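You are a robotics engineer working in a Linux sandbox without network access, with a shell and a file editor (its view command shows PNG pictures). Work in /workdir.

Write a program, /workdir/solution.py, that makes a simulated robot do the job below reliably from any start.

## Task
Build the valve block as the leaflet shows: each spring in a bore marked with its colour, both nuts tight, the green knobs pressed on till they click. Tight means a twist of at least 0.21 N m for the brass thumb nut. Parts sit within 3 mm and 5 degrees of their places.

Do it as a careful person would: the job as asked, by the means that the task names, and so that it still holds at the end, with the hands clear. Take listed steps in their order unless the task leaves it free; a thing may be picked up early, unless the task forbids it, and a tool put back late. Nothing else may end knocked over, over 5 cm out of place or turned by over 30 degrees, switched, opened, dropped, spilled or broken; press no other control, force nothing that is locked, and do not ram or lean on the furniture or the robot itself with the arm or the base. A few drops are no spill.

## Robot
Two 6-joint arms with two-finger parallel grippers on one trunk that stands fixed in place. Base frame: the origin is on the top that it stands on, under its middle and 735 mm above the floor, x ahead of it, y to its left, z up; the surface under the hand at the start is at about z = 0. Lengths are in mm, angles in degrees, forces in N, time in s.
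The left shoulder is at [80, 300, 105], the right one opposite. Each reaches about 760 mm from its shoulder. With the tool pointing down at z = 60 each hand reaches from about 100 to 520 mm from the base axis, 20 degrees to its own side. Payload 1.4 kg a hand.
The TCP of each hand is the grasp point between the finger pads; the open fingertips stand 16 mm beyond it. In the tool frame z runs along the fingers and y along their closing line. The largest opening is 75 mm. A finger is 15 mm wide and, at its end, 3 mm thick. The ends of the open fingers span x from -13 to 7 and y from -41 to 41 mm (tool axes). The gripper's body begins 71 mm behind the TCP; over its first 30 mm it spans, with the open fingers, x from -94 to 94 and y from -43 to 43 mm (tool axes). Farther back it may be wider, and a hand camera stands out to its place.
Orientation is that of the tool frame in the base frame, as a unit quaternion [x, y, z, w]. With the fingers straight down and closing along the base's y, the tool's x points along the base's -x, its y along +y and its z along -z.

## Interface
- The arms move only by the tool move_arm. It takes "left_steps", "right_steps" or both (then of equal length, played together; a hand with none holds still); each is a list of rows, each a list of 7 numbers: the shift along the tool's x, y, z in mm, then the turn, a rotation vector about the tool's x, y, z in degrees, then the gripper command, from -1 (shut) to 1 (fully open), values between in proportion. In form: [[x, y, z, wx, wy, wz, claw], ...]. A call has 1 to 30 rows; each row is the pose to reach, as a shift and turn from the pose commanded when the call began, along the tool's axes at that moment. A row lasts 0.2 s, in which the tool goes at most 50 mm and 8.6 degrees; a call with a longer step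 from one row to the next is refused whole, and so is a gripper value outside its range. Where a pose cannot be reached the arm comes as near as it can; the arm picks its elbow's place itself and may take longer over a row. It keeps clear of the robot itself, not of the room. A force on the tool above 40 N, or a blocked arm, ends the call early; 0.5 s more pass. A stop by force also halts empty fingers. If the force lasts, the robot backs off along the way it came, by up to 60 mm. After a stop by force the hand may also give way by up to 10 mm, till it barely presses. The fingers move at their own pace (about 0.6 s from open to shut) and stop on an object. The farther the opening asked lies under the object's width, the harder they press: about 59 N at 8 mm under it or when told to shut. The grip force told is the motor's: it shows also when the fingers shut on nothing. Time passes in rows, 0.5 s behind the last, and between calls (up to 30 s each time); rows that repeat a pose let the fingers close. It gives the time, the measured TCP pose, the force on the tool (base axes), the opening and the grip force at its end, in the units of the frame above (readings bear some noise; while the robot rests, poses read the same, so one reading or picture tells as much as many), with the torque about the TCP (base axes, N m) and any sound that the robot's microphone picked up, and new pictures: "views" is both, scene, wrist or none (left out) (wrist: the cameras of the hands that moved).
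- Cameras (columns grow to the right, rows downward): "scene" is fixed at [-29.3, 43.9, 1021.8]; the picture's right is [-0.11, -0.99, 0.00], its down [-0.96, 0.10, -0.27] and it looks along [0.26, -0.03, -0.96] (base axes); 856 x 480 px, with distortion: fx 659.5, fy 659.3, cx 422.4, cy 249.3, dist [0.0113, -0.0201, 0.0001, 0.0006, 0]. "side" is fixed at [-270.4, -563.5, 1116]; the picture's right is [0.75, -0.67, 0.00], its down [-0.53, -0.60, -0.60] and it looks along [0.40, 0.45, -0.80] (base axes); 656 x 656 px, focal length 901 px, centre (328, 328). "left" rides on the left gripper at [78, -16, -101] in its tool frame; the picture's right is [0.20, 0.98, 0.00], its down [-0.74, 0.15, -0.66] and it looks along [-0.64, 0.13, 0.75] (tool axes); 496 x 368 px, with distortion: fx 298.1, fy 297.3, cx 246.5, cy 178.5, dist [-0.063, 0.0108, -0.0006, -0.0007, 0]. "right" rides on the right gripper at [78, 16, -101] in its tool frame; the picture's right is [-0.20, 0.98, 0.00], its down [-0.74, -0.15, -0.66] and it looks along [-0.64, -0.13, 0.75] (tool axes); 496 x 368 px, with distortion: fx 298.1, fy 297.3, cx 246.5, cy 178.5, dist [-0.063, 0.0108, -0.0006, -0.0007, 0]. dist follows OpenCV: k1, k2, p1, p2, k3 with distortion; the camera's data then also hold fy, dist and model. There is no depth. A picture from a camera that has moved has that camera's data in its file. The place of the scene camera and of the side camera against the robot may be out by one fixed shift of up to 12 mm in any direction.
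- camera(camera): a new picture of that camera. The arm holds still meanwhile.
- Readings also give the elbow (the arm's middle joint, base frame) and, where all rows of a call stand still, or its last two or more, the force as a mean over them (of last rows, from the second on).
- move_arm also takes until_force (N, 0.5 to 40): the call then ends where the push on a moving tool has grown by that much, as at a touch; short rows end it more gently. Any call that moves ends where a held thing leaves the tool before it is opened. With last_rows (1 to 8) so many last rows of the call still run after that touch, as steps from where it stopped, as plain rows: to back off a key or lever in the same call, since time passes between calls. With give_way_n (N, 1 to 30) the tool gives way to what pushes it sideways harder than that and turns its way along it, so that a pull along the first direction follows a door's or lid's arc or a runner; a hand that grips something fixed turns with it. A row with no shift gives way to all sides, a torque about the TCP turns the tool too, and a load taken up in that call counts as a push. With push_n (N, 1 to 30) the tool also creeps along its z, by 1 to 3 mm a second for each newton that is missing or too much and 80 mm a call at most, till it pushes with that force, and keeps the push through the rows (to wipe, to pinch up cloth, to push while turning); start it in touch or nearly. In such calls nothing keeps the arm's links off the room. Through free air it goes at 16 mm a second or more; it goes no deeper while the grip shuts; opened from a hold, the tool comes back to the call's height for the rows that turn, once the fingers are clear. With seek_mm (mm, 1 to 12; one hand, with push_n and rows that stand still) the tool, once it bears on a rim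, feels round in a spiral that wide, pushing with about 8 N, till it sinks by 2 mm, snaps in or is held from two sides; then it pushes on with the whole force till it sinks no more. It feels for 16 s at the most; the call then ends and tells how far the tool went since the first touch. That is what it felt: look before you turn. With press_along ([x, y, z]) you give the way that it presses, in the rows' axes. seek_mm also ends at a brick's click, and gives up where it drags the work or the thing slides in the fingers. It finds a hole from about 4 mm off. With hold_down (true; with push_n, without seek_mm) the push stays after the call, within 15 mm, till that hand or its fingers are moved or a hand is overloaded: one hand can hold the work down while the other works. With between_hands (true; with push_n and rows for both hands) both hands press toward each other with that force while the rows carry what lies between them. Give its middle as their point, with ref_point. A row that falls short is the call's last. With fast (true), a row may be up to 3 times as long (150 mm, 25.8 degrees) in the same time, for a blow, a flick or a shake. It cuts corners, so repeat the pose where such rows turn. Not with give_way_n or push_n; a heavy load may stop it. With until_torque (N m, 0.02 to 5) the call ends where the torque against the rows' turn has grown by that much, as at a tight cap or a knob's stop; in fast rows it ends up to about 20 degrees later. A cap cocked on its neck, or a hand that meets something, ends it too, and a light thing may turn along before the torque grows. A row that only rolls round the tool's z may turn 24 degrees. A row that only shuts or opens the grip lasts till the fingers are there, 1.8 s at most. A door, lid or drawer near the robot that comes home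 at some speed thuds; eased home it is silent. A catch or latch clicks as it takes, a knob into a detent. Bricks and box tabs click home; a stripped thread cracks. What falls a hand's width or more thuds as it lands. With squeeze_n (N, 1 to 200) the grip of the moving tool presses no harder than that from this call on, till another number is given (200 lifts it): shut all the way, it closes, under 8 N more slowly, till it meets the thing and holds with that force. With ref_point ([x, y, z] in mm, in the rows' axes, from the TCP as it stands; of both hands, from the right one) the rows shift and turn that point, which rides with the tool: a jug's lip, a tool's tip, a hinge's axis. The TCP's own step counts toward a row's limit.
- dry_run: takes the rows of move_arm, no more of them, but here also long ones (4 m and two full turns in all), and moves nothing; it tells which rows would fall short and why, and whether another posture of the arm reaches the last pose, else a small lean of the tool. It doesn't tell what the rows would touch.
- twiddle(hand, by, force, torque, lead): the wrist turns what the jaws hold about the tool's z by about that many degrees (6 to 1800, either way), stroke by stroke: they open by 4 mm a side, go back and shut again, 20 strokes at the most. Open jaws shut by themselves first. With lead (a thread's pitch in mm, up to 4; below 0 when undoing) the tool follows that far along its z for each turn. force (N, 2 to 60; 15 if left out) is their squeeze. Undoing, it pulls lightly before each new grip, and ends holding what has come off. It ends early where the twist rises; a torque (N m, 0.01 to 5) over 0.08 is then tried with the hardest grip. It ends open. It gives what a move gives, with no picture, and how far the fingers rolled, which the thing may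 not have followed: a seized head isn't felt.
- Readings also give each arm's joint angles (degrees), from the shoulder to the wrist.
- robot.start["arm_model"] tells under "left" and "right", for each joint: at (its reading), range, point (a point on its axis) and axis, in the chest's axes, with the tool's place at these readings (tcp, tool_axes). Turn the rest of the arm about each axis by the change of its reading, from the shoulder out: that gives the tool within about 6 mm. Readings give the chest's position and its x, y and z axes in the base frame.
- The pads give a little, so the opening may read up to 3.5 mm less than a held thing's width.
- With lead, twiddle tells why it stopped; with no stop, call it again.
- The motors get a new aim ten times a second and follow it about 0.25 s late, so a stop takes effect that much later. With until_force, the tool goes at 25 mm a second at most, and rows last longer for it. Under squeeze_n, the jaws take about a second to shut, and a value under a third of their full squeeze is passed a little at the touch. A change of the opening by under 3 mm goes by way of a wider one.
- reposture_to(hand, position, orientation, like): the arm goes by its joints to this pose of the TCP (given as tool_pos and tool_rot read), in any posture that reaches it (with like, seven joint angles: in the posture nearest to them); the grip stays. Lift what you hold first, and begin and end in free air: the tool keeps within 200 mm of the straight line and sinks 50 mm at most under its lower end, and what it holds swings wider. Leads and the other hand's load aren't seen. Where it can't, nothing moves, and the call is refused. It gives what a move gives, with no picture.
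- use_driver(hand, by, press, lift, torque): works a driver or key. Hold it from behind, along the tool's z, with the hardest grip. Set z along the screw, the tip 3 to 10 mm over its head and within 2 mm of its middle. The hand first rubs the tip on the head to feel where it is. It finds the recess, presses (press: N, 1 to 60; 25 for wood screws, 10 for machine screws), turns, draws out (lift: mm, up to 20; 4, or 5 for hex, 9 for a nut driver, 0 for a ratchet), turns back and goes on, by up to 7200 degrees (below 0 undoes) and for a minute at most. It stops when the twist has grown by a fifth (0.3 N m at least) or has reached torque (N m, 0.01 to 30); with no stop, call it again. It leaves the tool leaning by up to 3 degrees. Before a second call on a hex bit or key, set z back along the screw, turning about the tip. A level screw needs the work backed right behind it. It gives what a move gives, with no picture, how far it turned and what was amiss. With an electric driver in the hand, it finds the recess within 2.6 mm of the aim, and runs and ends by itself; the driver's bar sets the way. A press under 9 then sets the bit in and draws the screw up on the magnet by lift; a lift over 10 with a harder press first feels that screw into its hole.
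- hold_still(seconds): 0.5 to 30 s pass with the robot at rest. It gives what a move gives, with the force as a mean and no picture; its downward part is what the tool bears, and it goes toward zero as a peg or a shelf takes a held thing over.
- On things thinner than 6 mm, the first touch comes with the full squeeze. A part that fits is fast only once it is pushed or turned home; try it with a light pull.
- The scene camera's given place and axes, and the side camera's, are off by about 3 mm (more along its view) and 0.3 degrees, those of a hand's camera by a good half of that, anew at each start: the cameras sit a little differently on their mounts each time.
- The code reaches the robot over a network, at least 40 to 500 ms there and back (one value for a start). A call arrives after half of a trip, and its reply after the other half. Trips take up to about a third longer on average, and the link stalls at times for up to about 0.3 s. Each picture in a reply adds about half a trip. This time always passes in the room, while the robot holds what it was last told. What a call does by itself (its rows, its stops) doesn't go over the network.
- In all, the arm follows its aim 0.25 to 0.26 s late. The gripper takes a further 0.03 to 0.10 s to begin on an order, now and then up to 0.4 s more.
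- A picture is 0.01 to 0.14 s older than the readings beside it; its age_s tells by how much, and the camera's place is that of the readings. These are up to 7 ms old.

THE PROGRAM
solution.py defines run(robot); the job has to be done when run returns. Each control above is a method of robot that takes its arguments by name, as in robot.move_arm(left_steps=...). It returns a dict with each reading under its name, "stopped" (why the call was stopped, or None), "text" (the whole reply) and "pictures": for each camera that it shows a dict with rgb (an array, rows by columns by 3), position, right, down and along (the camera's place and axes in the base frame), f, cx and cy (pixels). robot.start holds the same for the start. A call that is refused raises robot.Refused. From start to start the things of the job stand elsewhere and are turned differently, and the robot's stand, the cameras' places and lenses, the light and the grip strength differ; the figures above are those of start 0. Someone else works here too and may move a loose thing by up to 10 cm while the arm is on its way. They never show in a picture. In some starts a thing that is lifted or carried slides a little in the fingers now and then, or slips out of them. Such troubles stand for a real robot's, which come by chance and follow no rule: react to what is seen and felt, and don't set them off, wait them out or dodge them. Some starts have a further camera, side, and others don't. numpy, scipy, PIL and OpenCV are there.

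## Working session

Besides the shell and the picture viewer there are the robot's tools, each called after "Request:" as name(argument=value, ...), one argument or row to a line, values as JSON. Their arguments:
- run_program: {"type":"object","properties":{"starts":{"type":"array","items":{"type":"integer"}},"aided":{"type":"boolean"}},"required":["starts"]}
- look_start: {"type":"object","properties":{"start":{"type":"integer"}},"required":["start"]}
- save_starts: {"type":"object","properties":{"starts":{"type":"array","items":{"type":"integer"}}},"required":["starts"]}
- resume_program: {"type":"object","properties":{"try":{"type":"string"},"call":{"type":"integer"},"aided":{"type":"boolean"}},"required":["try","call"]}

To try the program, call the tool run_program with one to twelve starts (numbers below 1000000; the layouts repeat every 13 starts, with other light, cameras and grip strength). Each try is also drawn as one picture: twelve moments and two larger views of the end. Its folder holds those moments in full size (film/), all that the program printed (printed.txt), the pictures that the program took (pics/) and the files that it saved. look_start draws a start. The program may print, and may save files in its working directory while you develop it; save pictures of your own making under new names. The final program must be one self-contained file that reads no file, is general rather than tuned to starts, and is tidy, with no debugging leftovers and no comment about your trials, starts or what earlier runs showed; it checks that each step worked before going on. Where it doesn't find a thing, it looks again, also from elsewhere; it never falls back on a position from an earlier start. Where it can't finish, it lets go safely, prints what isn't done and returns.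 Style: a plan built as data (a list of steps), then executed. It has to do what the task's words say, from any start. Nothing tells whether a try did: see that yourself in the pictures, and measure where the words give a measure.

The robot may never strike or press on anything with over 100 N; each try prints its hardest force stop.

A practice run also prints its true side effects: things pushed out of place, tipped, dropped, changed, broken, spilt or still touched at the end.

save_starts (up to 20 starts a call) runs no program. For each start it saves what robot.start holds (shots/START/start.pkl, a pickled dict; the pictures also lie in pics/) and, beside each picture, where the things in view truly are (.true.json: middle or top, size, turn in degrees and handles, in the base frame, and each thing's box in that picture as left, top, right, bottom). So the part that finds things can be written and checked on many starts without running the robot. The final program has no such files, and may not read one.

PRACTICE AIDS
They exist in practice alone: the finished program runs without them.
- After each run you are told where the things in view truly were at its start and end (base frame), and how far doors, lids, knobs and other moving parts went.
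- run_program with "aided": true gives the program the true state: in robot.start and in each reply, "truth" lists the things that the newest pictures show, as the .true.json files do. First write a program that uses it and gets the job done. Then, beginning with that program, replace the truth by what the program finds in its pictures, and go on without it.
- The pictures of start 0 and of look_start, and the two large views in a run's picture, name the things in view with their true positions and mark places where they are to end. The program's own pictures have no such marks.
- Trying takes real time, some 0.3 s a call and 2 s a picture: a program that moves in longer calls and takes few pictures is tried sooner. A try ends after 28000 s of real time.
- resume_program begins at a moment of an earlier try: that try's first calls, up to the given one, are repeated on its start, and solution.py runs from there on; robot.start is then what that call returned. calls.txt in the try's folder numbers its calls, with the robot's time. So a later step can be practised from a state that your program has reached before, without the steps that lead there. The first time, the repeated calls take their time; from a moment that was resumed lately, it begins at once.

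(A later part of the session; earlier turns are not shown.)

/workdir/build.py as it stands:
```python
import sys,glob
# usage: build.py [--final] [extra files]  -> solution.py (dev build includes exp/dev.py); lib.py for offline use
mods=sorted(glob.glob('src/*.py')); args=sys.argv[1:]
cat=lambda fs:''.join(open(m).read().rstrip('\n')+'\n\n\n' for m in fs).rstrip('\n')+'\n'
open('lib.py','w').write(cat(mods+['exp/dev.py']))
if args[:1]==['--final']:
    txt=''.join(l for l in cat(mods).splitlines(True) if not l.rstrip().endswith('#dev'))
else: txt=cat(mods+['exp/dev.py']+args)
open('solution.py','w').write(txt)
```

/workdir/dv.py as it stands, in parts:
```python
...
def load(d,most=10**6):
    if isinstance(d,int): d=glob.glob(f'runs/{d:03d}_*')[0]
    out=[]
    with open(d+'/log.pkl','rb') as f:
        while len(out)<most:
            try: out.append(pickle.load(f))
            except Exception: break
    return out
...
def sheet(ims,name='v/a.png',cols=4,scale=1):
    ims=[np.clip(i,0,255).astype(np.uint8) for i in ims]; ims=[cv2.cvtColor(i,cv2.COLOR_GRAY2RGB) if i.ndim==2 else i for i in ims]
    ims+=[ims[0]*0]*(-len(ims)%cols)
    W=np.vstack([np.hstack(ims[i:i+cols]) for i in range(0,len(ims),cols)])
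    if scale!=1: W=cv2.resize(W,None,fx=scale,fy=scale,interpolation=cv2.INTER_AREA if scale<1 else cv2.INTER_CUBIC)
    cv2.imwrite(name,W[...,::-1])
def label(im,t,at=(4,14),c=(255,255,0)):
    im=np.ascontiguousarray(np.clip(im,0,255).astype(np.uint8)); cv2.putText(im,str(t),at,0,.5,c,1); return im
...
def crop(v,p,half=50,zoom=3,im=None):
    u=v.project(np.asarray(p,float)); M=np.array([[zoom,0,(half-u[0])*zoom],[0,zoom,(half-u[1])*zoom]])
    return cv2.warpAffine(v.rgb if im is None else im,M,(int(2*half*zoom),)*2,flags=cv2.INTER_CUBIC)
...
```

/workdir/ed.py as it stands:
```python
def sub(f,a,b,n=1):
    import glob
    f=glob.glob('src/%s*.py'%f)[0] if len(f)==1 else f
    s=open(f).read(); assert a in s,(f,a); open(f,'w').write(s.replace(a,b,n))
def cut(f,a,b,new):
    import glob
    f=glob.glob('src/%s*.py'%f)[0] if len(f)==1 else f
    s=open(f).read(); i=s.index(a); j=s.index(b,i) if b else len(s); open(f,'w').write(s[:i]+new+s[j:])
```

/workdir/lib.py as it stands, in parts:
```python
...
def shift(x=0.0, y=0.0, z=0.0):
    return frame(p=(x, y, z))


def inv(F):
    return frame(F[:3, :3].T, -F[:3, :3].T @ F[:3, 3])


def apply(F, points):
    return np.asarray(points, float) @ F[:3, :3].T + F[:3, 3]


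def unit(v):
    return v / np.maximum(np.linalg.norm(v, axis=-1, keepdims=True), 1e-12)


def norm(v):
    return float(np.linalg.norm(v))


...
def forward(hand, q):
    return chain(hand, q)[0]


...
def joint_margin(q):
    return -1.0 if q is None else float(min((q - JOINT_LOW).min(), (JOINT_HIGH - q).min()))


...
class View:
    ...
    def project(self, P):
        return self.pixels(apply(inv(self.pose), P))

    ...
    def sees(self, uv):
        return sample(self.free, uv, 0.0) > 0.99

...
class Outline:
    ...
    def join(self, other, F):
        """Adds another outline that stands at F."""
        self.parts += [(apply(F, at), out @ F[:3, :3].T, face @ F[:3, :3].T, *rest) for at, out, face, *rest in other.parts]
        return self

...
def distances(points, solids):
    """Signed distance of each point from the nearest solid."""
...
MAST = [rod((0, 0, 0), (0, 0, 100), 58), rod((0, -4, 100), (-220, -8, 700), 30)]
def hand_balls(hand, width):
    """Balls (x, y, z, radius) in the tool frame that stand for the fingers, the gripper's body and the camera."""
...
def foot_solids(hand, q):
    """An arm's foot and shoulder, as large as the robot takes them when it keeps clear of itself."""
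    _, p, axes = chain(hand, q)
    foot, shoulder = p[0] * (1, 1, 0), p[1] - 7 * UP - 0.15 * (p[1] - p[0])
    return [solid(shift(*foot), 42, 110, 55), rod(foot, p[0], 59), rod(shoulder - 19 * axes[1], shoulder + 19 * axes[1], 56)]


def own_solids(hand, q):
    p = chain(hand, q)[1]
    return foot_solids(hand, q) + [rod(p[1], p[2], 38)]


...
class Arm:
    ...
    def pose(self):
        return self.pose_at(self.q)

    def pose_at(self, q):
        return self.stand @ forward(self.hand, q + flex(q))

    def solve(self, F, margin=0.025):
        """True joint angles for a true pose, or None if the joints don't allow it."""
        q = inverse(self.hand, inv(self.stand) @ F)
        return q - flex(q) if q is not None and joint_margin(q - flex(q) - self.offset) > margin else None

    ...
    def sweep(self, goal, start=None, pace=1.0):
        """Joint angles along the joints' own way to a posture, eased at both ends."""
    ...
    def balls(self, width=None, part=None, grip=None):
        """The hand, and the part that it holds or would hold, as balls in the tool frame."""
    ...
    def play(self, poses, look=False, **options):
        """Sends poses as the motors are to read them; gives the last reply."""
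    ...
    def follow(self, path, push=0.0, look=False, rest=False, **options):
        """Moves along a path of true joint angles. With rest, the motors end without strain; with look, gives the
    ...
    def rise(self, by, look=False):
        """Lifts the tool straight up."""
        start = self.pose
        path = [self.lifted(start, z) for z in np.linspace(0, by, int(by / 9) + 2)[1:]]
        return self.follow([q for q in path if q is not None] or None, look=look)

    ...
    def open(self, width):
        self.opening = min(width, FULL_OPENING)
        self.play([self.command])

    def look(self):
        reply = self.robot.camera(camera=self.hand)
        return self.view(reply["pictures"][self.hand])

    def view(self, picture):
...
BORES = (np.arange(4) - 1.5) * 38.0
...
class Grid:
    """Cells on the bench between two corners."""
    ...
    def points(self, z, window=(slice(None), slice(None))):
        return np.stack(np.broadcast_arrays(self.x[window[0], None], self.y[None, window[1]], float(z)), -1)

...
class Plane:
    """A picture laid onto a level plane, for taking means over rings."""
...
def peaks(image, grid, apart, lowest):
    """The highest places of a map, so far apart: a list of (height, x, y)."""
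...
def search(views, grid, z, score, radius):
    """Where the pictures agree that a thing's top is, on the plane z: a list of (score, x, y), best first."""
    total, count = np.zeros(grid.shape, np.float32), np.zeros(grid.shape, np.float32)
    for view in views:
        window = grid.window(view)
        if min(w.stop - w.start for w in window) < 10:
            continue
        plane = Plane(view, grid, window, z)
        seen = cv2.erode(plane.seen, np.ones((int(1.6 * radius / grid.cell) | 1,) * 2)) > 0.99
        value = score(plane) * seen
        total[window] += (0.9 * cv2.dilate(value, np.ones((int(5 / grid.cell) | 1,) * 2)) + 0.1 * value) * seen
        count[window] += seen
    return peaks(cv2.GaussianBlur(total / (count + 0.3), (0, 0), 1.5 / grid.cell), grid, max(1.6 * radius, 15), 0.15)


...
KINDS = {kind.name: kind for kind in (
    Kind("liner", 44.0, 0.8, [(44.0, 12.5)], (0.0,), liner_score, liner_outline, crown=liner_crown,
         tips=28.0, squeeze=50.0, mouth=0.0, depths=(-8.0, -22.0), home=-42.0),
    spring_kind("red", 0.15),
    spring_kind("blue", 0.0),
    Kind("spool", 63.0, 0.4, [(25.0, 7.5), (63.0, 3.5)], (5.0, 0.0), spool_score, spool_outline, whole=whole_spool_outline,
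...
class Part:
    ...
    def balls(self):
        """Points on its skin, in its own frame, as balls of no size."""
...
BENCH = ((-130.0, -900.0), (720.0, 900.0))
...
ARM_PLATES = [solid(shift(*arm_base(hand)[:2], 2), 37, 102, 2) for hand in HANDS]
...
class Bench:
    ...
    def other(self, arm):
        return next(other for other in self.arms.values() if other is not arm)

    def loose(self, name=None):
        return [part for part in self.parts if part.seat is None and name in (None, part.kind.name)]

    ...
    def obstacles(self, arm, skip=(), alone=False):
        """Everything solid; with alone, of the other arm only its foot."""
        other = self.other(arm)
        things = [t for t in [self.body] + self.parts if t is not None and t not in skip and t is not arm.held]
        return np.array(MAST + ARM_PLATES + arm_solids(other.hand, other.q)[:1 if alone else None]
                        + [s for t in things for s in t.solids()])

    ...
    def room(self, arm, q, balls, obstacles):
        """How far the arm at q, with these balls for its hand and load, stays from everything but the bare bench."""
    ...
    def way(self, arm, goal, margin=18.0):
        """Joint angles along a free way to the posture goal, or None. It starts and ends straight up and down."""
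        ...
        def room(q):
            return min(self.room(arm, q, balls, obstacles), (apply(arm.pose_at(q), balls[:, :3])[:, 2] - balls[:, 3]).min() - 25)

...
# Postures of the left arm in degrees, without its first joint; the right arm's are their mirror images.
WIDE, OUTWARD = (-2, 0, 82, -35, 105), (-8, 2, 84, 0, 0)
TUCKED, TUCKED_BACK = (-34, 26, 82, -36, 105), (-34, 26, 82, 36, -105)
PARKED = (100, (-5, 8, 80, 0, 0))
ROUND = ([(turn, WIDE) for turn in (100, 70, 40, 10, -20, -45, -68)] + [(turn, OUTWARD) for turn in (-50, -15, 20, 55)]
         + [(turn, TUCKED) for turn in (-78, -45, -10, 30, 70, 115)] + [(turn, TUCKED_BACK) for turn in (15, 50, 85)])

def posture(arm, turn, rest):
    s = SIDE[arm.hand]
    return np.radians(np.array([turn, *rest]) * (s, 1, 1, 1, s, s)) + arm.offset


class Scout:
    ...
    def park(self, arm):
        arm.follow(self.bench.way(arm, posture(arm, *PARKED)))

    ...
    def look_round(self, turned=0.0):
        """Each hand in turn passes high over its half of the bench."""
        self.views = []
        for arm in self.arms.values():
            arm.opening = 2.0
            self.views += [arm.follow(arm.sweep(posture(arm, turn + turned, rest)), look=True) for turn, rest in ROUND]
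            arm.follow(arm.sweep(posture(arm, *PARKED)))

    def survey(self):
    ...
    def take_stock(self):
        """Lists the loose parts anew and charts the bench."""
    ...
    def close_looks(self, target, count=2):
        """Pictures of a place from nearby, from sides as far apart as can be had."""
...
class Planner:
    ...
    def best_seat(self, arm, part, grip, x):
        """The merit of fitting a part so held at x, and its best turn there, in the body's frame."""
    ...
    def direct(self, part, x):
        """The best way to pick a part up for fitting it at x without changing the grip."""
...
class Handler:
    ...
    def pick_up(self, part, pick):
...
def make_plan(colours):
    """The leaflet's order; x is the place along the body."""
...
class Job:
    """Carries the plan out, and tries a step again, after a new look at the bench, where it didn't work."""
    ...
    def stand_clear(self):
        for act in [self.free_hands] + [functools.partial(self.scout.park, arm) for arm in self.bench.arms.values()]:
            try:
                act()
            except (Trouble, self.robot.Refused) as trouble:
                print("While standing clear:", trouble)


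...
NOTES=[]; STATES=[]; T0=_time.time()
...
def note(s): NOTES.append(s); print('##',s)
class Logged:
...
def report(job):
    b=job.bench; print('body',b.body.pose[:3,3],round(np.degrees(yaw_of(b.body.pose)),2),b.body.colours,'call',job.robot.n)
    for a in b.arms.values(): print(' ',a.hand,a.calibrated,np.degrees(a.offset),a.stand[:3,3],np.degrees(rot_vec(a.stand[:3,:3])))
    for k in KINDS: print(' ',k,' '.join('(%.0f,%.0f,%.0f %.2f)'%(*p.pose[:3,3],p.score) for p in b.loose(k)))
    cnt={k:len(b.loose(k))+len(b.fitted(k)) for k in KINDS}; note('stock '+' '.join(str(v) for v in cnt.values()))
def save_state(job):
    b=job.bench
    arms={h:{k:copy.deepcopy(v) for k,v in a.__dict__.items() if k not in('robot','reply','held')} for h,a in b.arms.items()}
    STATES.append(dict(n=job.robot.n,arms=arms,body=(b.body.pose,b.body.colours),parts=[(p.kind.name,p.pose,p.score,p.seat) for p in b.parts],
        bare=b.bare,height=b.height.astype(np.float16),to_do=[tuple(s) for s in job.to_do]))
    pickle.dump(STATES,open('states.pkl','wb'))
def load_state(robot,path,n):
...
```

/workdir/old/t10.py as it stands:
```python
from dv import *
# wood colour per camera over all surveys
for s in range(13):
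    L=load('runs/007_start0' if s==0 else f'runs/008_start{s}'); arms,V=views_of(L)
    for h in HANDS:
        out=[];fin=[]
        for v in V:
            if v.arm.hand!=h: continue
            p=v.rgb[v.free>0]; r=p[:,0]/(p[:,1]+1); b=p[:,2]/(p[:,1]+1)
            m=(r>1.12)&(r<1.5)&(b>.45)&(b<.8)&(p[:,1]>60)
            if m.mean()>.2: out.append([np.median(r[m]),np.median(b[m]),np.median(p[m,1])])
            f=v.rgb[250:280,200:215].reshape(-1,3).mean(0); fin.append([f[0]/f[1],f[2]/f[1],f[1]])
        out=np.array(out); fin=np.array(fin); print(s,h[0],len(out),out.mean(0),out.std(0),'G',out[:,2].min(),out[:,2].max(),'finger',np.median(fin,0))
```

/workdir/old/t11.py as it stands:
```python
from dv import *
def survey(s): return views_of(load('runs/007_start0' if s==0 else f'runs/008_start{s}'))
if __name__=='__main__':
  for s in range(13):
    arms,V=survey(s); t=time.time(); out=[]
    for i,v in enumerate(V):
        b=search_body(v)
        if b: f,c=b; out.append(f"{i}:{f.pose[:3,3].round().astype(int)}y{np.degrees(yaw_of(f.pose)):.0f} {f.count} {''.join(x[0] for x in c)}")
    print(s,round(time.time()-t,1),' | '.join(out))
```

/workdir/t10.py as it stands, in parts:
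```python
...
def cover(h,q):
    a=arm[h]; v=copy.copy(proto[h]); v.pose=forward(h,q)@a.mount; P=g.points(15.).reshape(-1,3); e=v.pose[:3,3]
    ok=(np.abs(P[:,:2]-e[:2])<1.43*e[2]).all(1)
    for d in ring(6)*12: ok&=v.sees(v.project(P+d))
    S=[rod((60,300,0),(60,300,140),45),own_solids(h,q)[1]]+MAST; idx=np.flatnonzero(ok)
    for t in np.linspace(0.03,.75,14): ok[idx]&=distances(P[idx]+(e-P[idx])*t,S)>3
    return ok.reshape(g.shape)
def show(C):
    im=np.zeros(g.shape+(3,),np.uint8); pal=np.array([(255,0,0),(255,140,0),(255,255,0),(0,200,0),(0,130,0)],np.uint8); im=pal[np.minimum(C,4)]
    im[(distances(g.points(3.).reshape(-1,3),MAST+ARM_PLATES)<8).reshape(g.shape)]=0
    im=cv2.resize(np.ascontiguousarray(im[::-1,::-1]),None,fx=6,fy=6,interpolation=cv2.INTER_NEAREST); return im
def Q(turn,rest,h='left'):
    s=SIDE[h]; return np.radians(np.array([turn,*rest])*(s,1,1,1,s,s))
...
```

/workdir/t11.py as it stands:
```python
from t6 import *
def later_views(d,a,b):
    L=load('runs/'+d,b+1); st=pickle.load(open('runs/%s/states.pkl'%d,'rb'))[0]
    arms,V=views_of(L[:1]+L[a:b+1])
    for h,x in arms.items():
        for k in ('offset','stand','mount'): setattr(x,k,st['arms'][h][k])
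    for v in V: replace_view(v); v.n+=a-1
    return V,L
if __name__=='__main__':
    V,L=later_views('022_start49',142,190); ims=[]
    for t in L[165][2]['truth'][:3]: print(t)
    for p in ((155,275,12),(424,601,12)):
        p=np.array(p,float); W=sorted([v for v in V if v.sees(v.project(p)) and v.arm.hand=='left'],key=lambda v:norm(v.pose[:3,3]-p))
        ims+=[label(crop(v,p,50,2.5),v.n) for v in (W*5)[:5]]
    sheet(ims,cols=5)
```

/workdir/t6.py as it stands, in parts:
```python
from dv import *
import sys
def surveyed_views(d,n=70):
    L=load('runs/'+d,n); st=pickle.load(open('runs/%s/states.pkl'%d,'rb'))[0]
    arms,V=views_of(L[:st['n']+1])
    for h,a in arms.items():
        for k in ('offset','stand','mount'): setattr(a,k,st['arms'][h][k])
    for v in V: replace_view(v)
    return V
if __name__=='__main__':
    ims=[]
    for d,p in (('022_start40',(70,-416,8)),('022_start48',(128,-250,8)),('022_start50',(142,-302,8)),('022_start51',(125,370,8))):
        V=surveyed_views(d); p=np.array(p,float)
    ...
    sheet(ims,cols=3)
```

```bash
cd /workdir && cat > t16.py <<'E'
from t6 import *
ims=[]
for d,p in (('022_start44',(138,-318,8)),('022_start50',(144,-306,8)),('022_start51',(122,376,8))):
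    V=surveyed_views(d); p=np.array(p,float)
    W=sorted([v for v in V if v.sees(v.project(p))],key=lambda v:norm(v.pose[:3,3]-p))
    print(d,len(V),len(W))
    for v in W[:6]:
        g=Grid(p[:2]-40,p[:2]+40,2.); pl=Plane(v,g,(slice(0,40),slice(0,40)),16.); s=KINDS['nut'].look(pl)
        ims.append(label(crop(v,p,50,2.4),'%d %s %.2f'%(v.n,v.arm.hand[0],s[14:27,14:27].max())))
    ims+=[ims[0]*0]*(-len(ims)%6)
sheet(ims,cols=6)
E
python3 build.py && python3 t16.py
```

```text
022_start44 46 8
022_start50 50 7
022_start51 46 7
```

View /workdir/v/a.png

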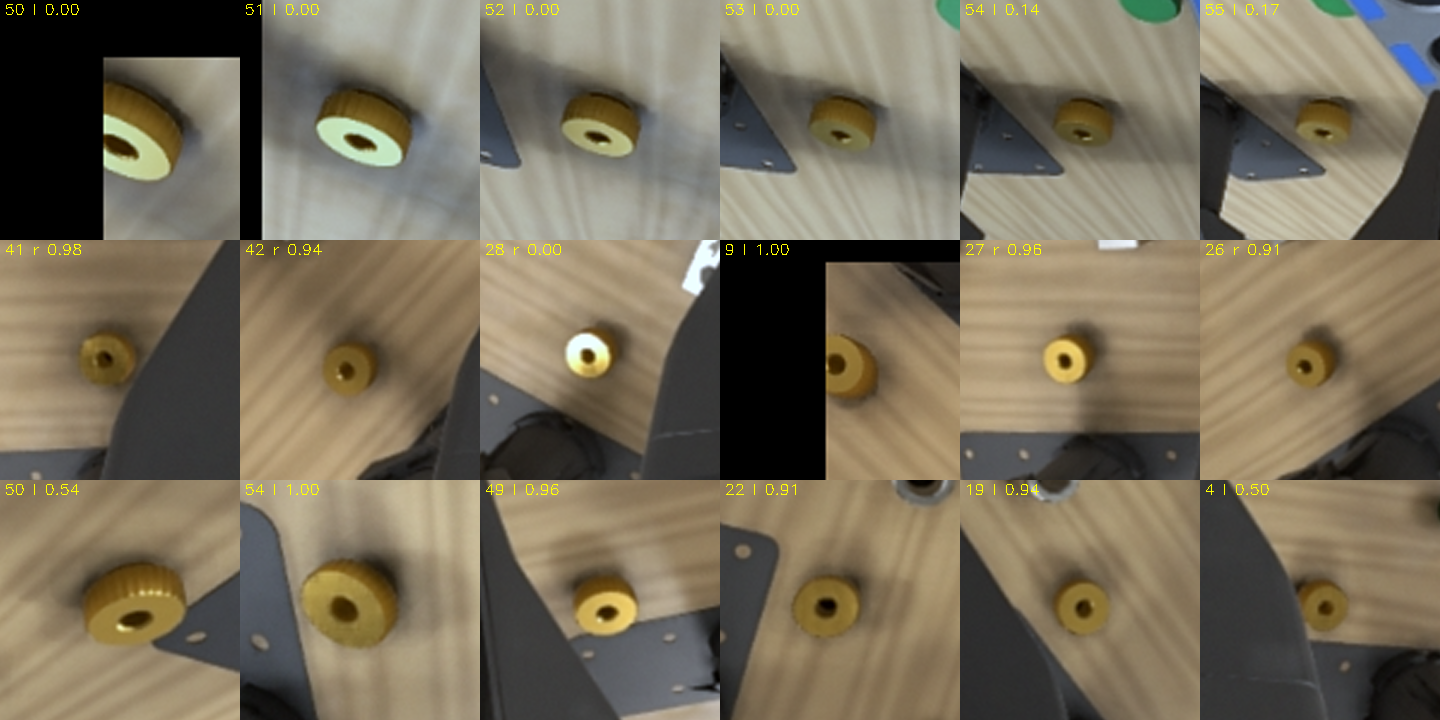

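```bash
cd /workdir && cat > t17.py <<'E'
from t10 import *
INWARD=(-20,10,84,15,105)
base=sum(cover('left',Q(*p)).astype(int) for p in ROUND)
inner=(np.linalg.norm(g.points(0.)-(60,300,0),axis=2)<480)&(g.points(0.)[...,0]>-60)&(g.points(0.)[...,1]>0)&(distances(g.points(3.).reshape(-1,3),MAST+ARM_PLATES)>8).reshape(g.shape)
ims=[show(base)]
for extra in ([(t,INWARD) for t in (110,55,0,-55)],[(t,INWARD) for t in (115,70,20,-20,-60)]):
    C=base+sum(cover('left',Q(*p)).astype(int) for p in extra); print([(int(((C==n)&inner).sum())) for n in range(3)]); ims.append(show(C))
sheet(ims,cols=3,scale=.8)
for rest in (WIDE,OUTWARD,TUCKED,TUCKED_BACK,INWARD):
  for t in (-60,0,115):
    out=[]
    for o4,o6 in itertools.product((-8,0,8),(-8,8)):
        q=Q(t,rest); read=q; true=q+np.radians([0,0,0,o4,0,o6]); B=hand_balls('left',2.)
        P=apply(forward('left',read),B[:,:3]); T=apply(forward('left',true),B[:,:3])
        out.append(((distances(P,own_solids('left',read)+foot_solids('right',Q(*PARKED,'right')))-B[:,3]).min(),(T[:,2]-B[:,3]).min(),(distances(T,MAST)-B[:,3]).min()))
    print(rest,t,np.min(out,0),forward('left',Q(t,rest))[:3,3])
E
python3 t17.py; for s in 42 43 49; do echo == $s; grep -n -E "^Step|TROUBLE|slid 0.[6-9].*\[ *-?[0-9]+\.[0-9]+ +-?[0-9.]+ +-?([3-9]|1[0-9])\." runs/022_start$s/printed.txt | head -24; done
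```

```text
[10, 5, 5]
[10, 4, 5]
(-2, 0, 82, -35, 105) -60 [177.95 233.46  80.49] [ 95.78 -22.32 256.35]
(-2, 0, 82, -35, 105) 0 [177.95 233.46 331.88] [357.02 169.83 256.35]
(-2, 0, 82, -35, 105) 115 [177.95 233.46 471.12] [ 52.45 624.21 256.35]
(-8, 2, 84, 0, 0) -60 [ 70.36 190.65 161.15] [173.78 102.93 207.56]
(-8, 2, 84, 0, 0) 0 [ 70.36 190.65 304.38] [287.56 300.   207.56]
(-8, 2, 84, 0, 0) 115 [ 70.36 190.65 354.83] [-36.17 506.24 207.56]
(-34, 26, 82, -36, 105) -60 [109.98 219.53  70.52] [ 29.68  88.31 244.11]
(-34, 26, 82, -36, 105) 0 [109.98 219.53 228.69] [228.17 167.9  244.11]
(-34, 26, 82, -36, 105) 115 [109.98 219.53 357.65] [108.65 508.24 244.11]
(-34, 26, 82, 36, -105) -60 [109.98 219.53 214.9 ] [258.49 220.41 244.11]
(-34, 26, 82, 36, -105) 0 [109.98 219.53 322.73] [228.17 432.1  244.11]
(-34, 26, 82, 36, -105) 115 [109.98 219.53 300.28] [-130.8   396.58  244.11]
(-20, 10, 84, 15, 105) -60 [156.67 194.56 103.36] [181.31  93.83 221.78]
(-20, 10, 84, 15, 105) 0 [156.67 194.56 322.19] [299.21 301.98 221.78]
(-20, 10, 84, 15, 105) 115 [156.67 194.56 370.02] [-42.88 515.96 221.78]
== 42
13:Step(action='put in', kind='liner', x=np.float64(-57.0)) call 55 t 213.0 172.3
27:Step(action='put in', kind='liner', x=np.float64(-19.0)) call 70 t 242.8 272.8
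41:Step(action='put in', kind='liner', x=np.float64(19.0)) call 86 t 315.6 281.2
46:## TROUBLE call 91 liner 19.0: the liner slipped out of the left hand
49:## TROUBLE call 93 liner 19.0: the left arm was stopped: stopped in row 1 (left hand): the held thing left the tool; the commanded pose is now the measured one
62:Step(action='put in', kind='liner', x=np.float64(19.0)) call 142 t 421.8 502.1
67:  grip 0.76 62 [ 0.95 -0.2   0.58] [-0.05 -0.33 -0.  ] w 23.9 | slid 0.84 69 [-0.29 -0.03  3.31] 0.1
76:Step(action='put in', kind='liner', x=np.float64(57.0)) call 156 t 548.2 502.1
90:Step(action='put in', kind='red spring', x=np.float64(-57.0)) call 175 t 560.5 601.9
103:Step(action='put in', kind='blue spring', x=np.float64(-19.0)) call 189 t 560.5 633.3
116:Step(action='put in', kind='blue spring', x=np.float64(19.0)) call 201 t 560.5 659.4
129:Step(action='put in', kind='red spring', x=np.float64(57.0)) call 216 t 560.5 691.8
142:Step(action='put in', kind='spool', x=np.float64(-57.0)) call 228 t 560.5 720.1
156:Step(action='put in', kind='spool', x=np.float64(-19.0)) call 241 t 560.5 750.2
170:Step(action='put in', kind='spool', x=np.float64(19.0)) call 254 t 560.5 780.1
174:  grip 0.77 30 [-0.68  0.27  0.14] [ 0.04 -0.11 -0.  ] w 6.7 | slid 0.88 36 [-2.4   0.12  3.35] 0.8
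184:Step(action='put in', kind='spool', x=np.float64(57.0)) call 265 t 560.5 806.0
188:  grip 0.78 31 [-0.47  0.22  0.1 ] [ 0.03  0.   -0.  ] w 6.6 | slid 0.78 36 [-2.48  0.02  4.1 ] -4.3
189:  grip 0.81 34 [0.1  0.1  0.14] [ 0.01 -0.05 -0.  ] w 6.6 | slid 0.78 36 [-1.28 -0.05  3.98] -3.6
198:Step(action='lay on', kind='gasket', x=0.0) call 279 t 560.5 836.9
227:Step(action='lay on', kind='cover', x=0.0) call 326 t 979.0 843.6
243:Step(action='screw on', kind='nut', x=-100.0) call 348 t 1006.8 1044.7
271:Step(action='screw on', kind='nut', x=100.0) call 467 t 1006.8 1344.5
297:Step(action='press on', kind='knob', x=np.float64(-57.0)) call 589 t 1655.1 1403.0
== 43
13:Step(action='put in', kind='liner', x=np.float64(-57.0)) call 60 t 216.9 230.2
27:Step(action='put in', kind='liner', x=np.float64(-19.0)) call 75 t 284.7 255.4
41:Step(action='put in', kind='liner', x=np.float64(19.0)) call 85 t 309.7 255.4
55:Step(action='put in', kind='liner', x=np.float64(57.0)) call 99 t 342.5 255.4
58:## TROUBLE call 101 liner 57.0: the left arm was stopped: out of reach
71:Step(action='put in', kind='liner', x=np.float64(57.0)) call 149 t 431.4 508.4
76:  grip 0.65 52 [ 0.13 -0.05 -0.11] [0.   0.02 0.  ] w 23.9 | slid 0.66 53 [-1.42  0.26  3.36] 0.5
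85:Step(action='put in', kind='red spring', x=np.float64(-57.0)) call 161 t 553.7 508.4
98:Step(action='put in', kind='blue spring', x=np.float64(-19.0)) call 172 t 566.3 590.6
111:Step(action='put in', kind='blue spring', x=np.float64(19.0)) call 185 t 566.3 622.5
124:Step(action='put in', kind='red spring', x=np.float64(57.0)) call 194 t 566.3 647.1
137:Step(action='put in', kind='spool', x=np.float64(-57.0)) call 203 t 566.3 668.8
151:Step(action='put in', kind='spool', x=np.float64(-19.0)) call 213 t 566.3 697.2
155:  grip 0.3 12 [-0.56 -0.08 -0.13] [-0.02 -0.02  0.  ] w 6.9 | slid 0.6 28 [2.75 0.02 8.15] 1.3
156:  grip 0.62 31 [0.54 0.22 0.17] [ 0.01 -0.03 -0.  ] w 6.9 | slid 0.89 51 [-1.48  0.1   9.67] -3.8
165:Step(action='put in', kind='spool', x=np.float64(19.0)) call 224 t 566.3 724.1
170:  grip 0.87 34 [-0.01 -0.09  0.04] [-0.01 -0.01  0.  ] w 6.8 | slid 0.91 40 [-1.94 -0.38  4.71] -3.0
179:Step(action='put in', kind='spool', x=np.float64(57.0)) call 236 t 566.3 751.6
183:  grip 0.68 28 [-0.05  0.05  0.14] [ 0.   -0.09 -0.  ] w 6.8 | slid 0.81 35 [-2.39 -0.23  4.54] -1.3
193:Step(action='lay on', kind='gasket', x=0.0) call 248 t 566.3 777.8
217:Step(action='lay on', kind='cover', x=0.0) call 284 t 910.6 784.2
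225:  grip 0.64 71 [1.58 0.07 0.8 ] [0.01 0.29 0.01] w 49.4 | slid 0.77 86 [ 0.27 -0.04  3.05] -0.4
233:Step(action='screw on', kind='nut', x=-100.0) call 303 t 932.5 970.8
256:Step(action='screw on', kind='nut', x=100.0) call 417 t 1253.7 982.6
== 49
13:Step(action='put in', kind='liner', x=np.float64(-57.0)) call 54 t 216.4 182.6
20:## TROUBLE call 60 liner -57.0: the liner slipped out of the left hand
33:Step(action='put in', kind='liner', x=np.float64(-57.0)) call 108 t 337.9 423.4
47:Step(action='put in', kind='liner', x=np.float64(-19.0)) call 121 t 461.9 423.4
61:Step(action='put in', kind='liner', x=np.float64(19.0)) call 132 t 493.6 423.4
69:## TROUBLE call 141 liner 19.0: the liner slipped out of the left hand
82:Step(action='put in', kind='liner', x=np.float64(19.0)) call 189 t 608.1 693.2
87:## TROUBLE call 193 liner 19.0: the liner is not where it was
100:Step(action='put in', kind='liner', x=np.float64(19.0)) call 242 t 820.4 905.3
105:## TROUBLE call 246 liner 19.0: the liner is not where it was
118:Step(action='put in', kind='liner', x=np.float64(19.0)) call 295 t 1033.7 1118.9
123:## TROUBLE call 299 liner 19.0: the liner is not where it was
1028:TROUBLE call 60 liner -57.0: the liner slipped out of the left hand
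1032:TROUBLE call 141 liner 19.0: the liner slipped out of the left hand
1034:TROUBLE call 193 liner 19.0: the liner is not where it was
1036:TROUBLE call 246 liner 19.0: the liner is not where it was
1038:TROUBLE call 299 liner 19.0: the liner is not where it was
```

View /workdir/v/a.png

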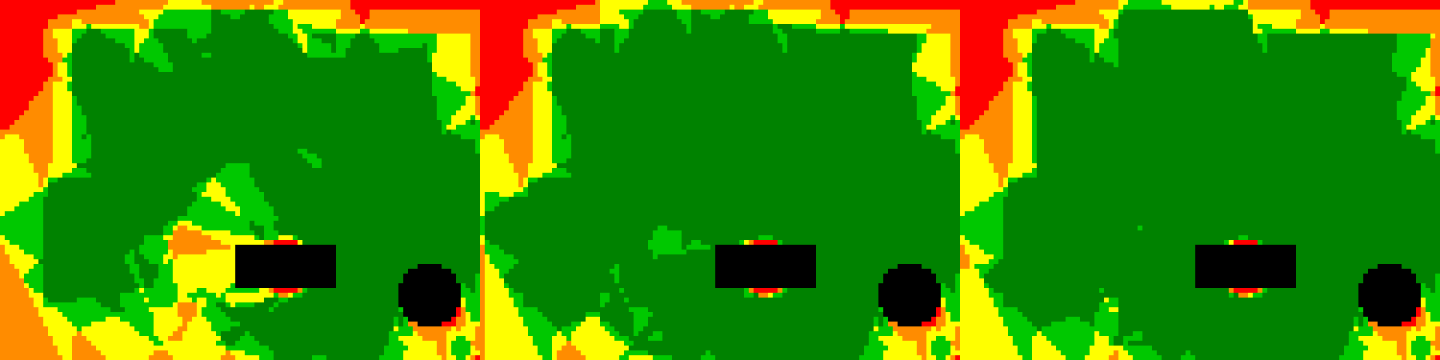

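```bash
cd /workdir && cat > e.py <<'E'
from ed import *
sub('j','WIDE, OUTWARD = (-2, 0, 82, -35, 105), (-8, 2, 84, 0, 0)','WIDE, OUTWARD, INWARD = (-2, 0, 82, -35, 105), (-8, 2, 84, 0, 0), (-20, 10, 84, 15, 105)')
sub('j','''         + [(turn, TUCKED) for turn in (-78, -45, -10, 30, 70, 115)] + [(turn, TUCKED_BACK) for turn in (15, 50, 85)])''',
'''         + [(turn, INWARD) for turn in (110, 55, 0, -55)] + [(turn, TUCKED) for turn in (-78, -45, -10, 30, 70, 115)]
         + [(turn, TUCKED_BACK) for turn in (15, 50, 85)])''')
sub('g','''        value = score(plane) * seen
        total[window] += (0.9 * cv2.dilate(value, np.ones((int(5 / grid.cell) | 1,) * 2)) + 0.1 * value) * seen
        count[window] += seen
    return peaks(cv2.GaussianBlur(total / (count + 0.3), (0, 0), 1.5 / grid.cell), grid, max(1.6 * radius, 15), 0.15)''',
'''        value, weight = score(plane) * seen, seen * unit(view.pose[:3, 3] - grid.points(z, window))[..., 2] ** 3
        total[window] += (0.9 * cv2.dilate(value, np.ones((int(5 / grid.cell) | 1,) * 2)) + 0.1 * value) * weight
        count[window] += weight
    return peaks(cv2.GaussianBlur(total / (count + 0.12), (0, 0), 1.5 / grid.cell), grid, max(1.6 * radius, 15), 0.15)''')
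sub('g','''    """Where the pictures agree that a thing's top is, on the plane z: a list of (score, x, y), best first."""''',
'''    """Where the pictures, the steep ones above all, agree that a thing's top is on the plane z: a list of
    (score, x, y), best first."""''')
E
python3 e.py && python3 build.py && cat > t18.py <<'E'
from t6 import *
import time
for d in sys.argv[1:]:
    V=surveyed_views(d); job=load_state(None,'runs/%s/states.pkl'%d,100); b=job.bench; old=list(b.parts)
    V=[v for v in V if b.arms[v.arm.hand].calibrated]; print(d)
    for k in KINDS.values():
        if k.steps:
            hits=search(V,Grid(*BENCH,2.),k.rests[0]+k.height,k.look,k.radius)
            o=[p for p in old if p.kind is k]
            print('  ',k.name,' '.join('%.2f%s'%(s,''.join('(%.2f)'%p.score for p in o if norm(p.pose[:2,3]-(x,y))<6)) for s,x,y in hits[:8]))
E
python3 t18.py 022_start44 022_start39 022_start47 & python3 t18.py 022_start50 022_start41 022_start45 > /tmp/o2; wait; cat /tmp/o2
```

```text
022_start44
   liner 0.94 0.91 0.85(0.77) 0.84 0.62 0.60(0.42) 0.57 0.45
   red spring 0.96(0.93) 0.92(0.90) 0.54 0.30 0.23 0.21 0.21 0.19
   blue spring 0.96(0.94) 0.70(0.74) 0.52 0.42 0.42 0.39 0.38 0.29
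   spool 0.92(0.91) 0.91(0.89) 0.88(0.87) 0.87(0.85) 0.60 0.41 0.38 0.35
   nut 0.85(0.81) 0.71 0.68 0.48 0.45 0.39 0.38 0.31
   knob 0.98(0.97) 0.98(0.97) 0.97(0.96) 0.96(0.96) 0.71 0.52 0.33 0.23
022_start39
   liner 0.93(0.93) 0.92(0.91) 0.91(0.88) 0.91(0.88) 0.67(0.57) 0.62(0.54) 0.39(0.35) 0.38(0.42)
   red spring 0.86(0.85) 0.77(0.74) 0.44 0.30 0.30 0.27 0.24 0.19
   blue spring 0.88(0.69) 0.84(0.76) 0.70 0.59 0.28 0.27 0.26 0.26
   spool 0.85(0.83) 0.80(0.81) 0.70(0.72) 0.69(0.68) 0.48 0.46 0.45 0.43
   nut 0.84(0.79) 0.83(0.76) 0.78 0.29 0.28 0.27 0.27 0.26
   knob 0.99(0.98) 0.95(0.94) 0.95(0.94) 0.71 0.47 0.34 0.17
022_start47
   liner 0.94(0.93) 0.85(0.83) 0.73(0.63) 0.72(0.67) 0.54(0.45) 0.50 0.36 0.27
   red spring 0.95(0.86) 0.93(0.92) 0.39 0.30 0.30 0.28 0.25 0.18
   blue spring 0.97(0.95) 0.87(0.65) 0.48 0.39 0.37 0.30 0.27 0.26
   spool 0.86(0.83) 0.86(0.83) 0.83(0.84) 0.81(0.82) 0.60 0.50 0.47(0.21) 0.37
   nut 0.83(0.80) 0.78(0.76) 0.59 0.42 0.38 0.35 0.34 0.25
   knob 0.98(0.98) 0.98(0.97) 0.97(0.97) 0.96(0.95) 0.91 0.54 0.46 0.20
022_start50
   liner 0.95 0.95 0.94 0.88(0.82) 0.52(0.50) 0.48(0.47) 0.45 0.42
   red spring 0.91(0.84) 0.91(0.89) 0.39 0.32 0.32 0.29 0.27 0.23
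   blue spring 0.91(0.84) 0.89(0.72) 0.46 0.28 0.27 0.25 0.25 0.24
   spool 0.92(0.91) 0.85(0.86) 0.80(0.83) 0.78(0.80) 0.62 0.53(0.14) 0.46(0.16) 0.45
   nut 0.81(0.80) 0.80 0.73(0.72) 0.29 0.28 0.28 0.27 0.26
   knob 0.98(0.97) 0.97(0.96) 0.97(0.96) 0.97(0.96) 0.66 0.34Traceback (most recent call last):
  File "/workdir/t18.py", line 4, in <module>
    V=surveyed_views(d); job=load_state(None,'runs/%s/states.pkl'%d,100); b=job.bench; old=list(b.parts)
  File "/workdir/t6.py", line 4, in surveyed_views
    L=load('runs/'+d,n); st=pickle.load(open('runs/%s/states.pkl'%d,'rb'))[0]
  File "/workdir/dv.py", line 8, in load
    with open(d+'/log.pkl','rb') as f:
         ~~~~^^^^^^^^^^^^^^^^^^^
FileNotFoundError: [Errno 2] No such file or directory: 'runs/022_start41/log.pkl'
```

```bash
cd /workdir && python3 t11.py
```

```text
{'name': 'valve liner', 'centre': [155.0, 275.0, 12.0], 'size': [25.0, 25.0, 44.0], 'yaw': -112.0, 'tilt': 90, 'foot_top_z': [-3.0, 27.0]}
{'name': 'valve spring', 'centre': [192.0, 28.0, 29.0], 'size': [14.0, 14.0, 18.0], 'yaw': -70.0, 'tilt': 0, 'foot_top_z': [20.0, 38.0]}
{'name': 'valve spool', 'centre': [227.0, 84.0, 37.0], 'size': [15.0, 15.0, 63.0], 'yaw': -70.0, 'tilt': 0, 'foot_top_z': [5.0, 68.0]}
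```

View /workdir/v/a.png

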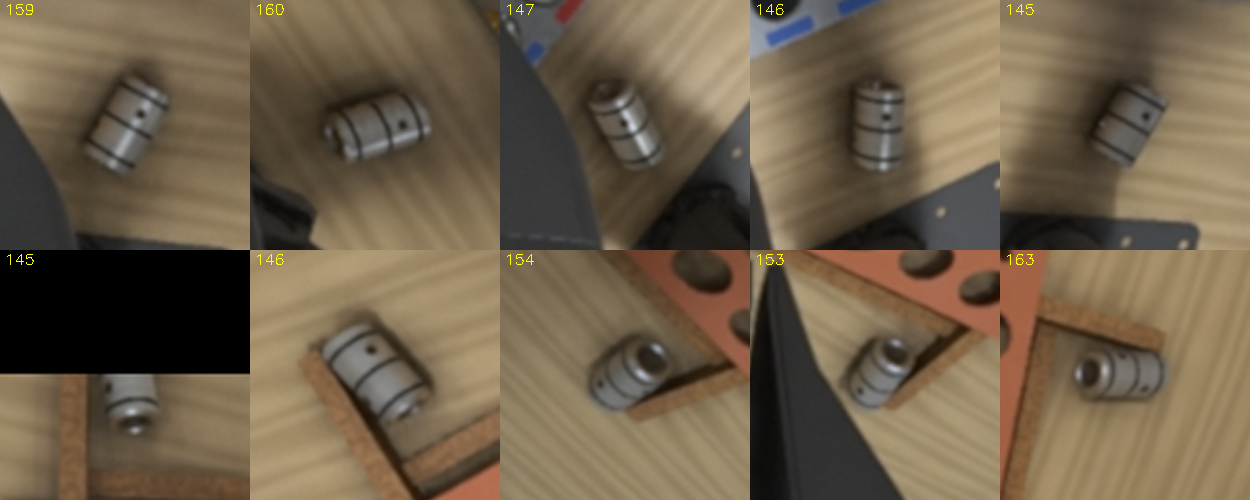

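```bash
cd /workdir && cat > exp/e21.py <<'E'
def run(robot):
    robot=Logged(robot); job=Job(robot); b=job.bench; sc=job.scout; H=job.handler
    sc.survey(); report(job); job.to_do=make_plan(b.body.colours); save_state(job)
    rng=np.random.default_rng(int(abs(robot.start['left_tool_pos'][0]*977+robot.start['right_tool_pos'][1]*131+robot.start['left_tool_pos'][2]*7717)))
    for name in ['liner',['red spring','blue spring'][rng.integers(2)],'spool','knob','nut','liner']:
        try:
            kind=KINDS[name]; x=BORES[rng.integers(4)]
            parts=[p for p in sorted(b.loose(name),key=lambda p:-p.score)[:2]]
            pick,part=max([(job.planner.direct(p,x),p) for p in parts],key=lambda p:p[0].merit)
            if pick.merit<0.05: continue
            H.pick_up(part,pick); arm=pick.arm
            merit,seat=job.planner.best_seat(arm,part,arm.grip,x)
            q=arm.solve(b.body.pose@seat@shift(z=max(kind.mouth+14,50))@inv(arm.grip))
            if np.abs(b.other(arm).q-posture(b.other(arm),*PARKED))[:3].max()>.35: sc.park(b.other(arm))
            path=b.way(arm,q); k=max(2,int(len(path)*rng.uniform(.2,.85)))
            aims=arm.aims(path,0.); arm.play(aims[:k]); at=(arm.pose@arm.grip)[:3,3]
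            if name in('knob','nut') or rng.uniform()<.3:
                for s in rng.permutation([1,-1]):
                    g=arm.q+np.radians([0,-4,-3,0,s*rng.uniform(40,65),0])
                    if joint_margin(g-arm.offset)>.03 and b.room(arm,g,arm.balls(),b.obstacles(arm))>12 and arm.pose_at(g)[2,3]>70:
                        arm.follow(arm.sweep(g)); aims=[arm.command]*(k+1); break
            b.parts.remove(part); arm.held=None; arm.opening=part.kind.width+10
            note('drop %s at %s call %d'%(name,(arm.pose@arm.grip)[:3,3],robot.n))
            try: arm.play(aims[k:k+4] or [arm.command])
            except Trouble as e: note(str(e))
            arm.rise(60)
        except (Trouble,robot.Refused) as e: note('TROUBLE %s %s'%(name,e))
    for arm in b.arms.values(): sc.park(arm)
    n0=robot.n; sc.look_round(0.); n1=robot.n; seen={}
    for name,kw,r in dv_load('log.pkl')[n0:]:
        for t in r.get('truth',[]): seen[(t['name'],)+tuple(np.round(np.array(t.get('centre',(0,0,0)))/4))]=t
    odd=[t for t in seen.values() if t.get('tilt',0)>25 and t['name'].split()[-1] in('liner','spring','spool','knob','nut')]
    sc.take_stock(); save_state(job); tags=[]
    for t in odd:
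        note('odd %s %s tilt %s'%(t['name'],t['centre'],t['tilt']))
        try: a=robot.n; sc.close_looks(np.array(t['centre'],float)); tags.append((a,robot.n,t))
        except Trouble as e: note(str(e))
    pickle.dump(dict(n0=n0,n1=n1,truth=list(seen.values()),tags=tags),open('drop.pkl','wb'))
    job.stand_clear(); save_state(job); print('\n'.join(NOTES[-30:]))
def dv_load(p):
    out=[]
    with open(p,'rb') as f:
        while True:
            try: n,kw,r=pickle.load(f); r.pop('pictures',None); out.append((n,kw,r))
            except EOFError: return out
E
python3 build.py exp/e21.py && python3 - <<'E'
import pickle
f=open('/workdir/runs/022_start49/log.pkl','rb'); names=set()
for i in range(60):
    n,kw,r=pickle.load(f)
    names|={t['name'] for t in r.get('truth',[])}
print(names)
E
```

```text
{'valve liner', 'valve spring', 'spool knob', 'fibre gasket', 'valve cover', 'valve spool'}
```

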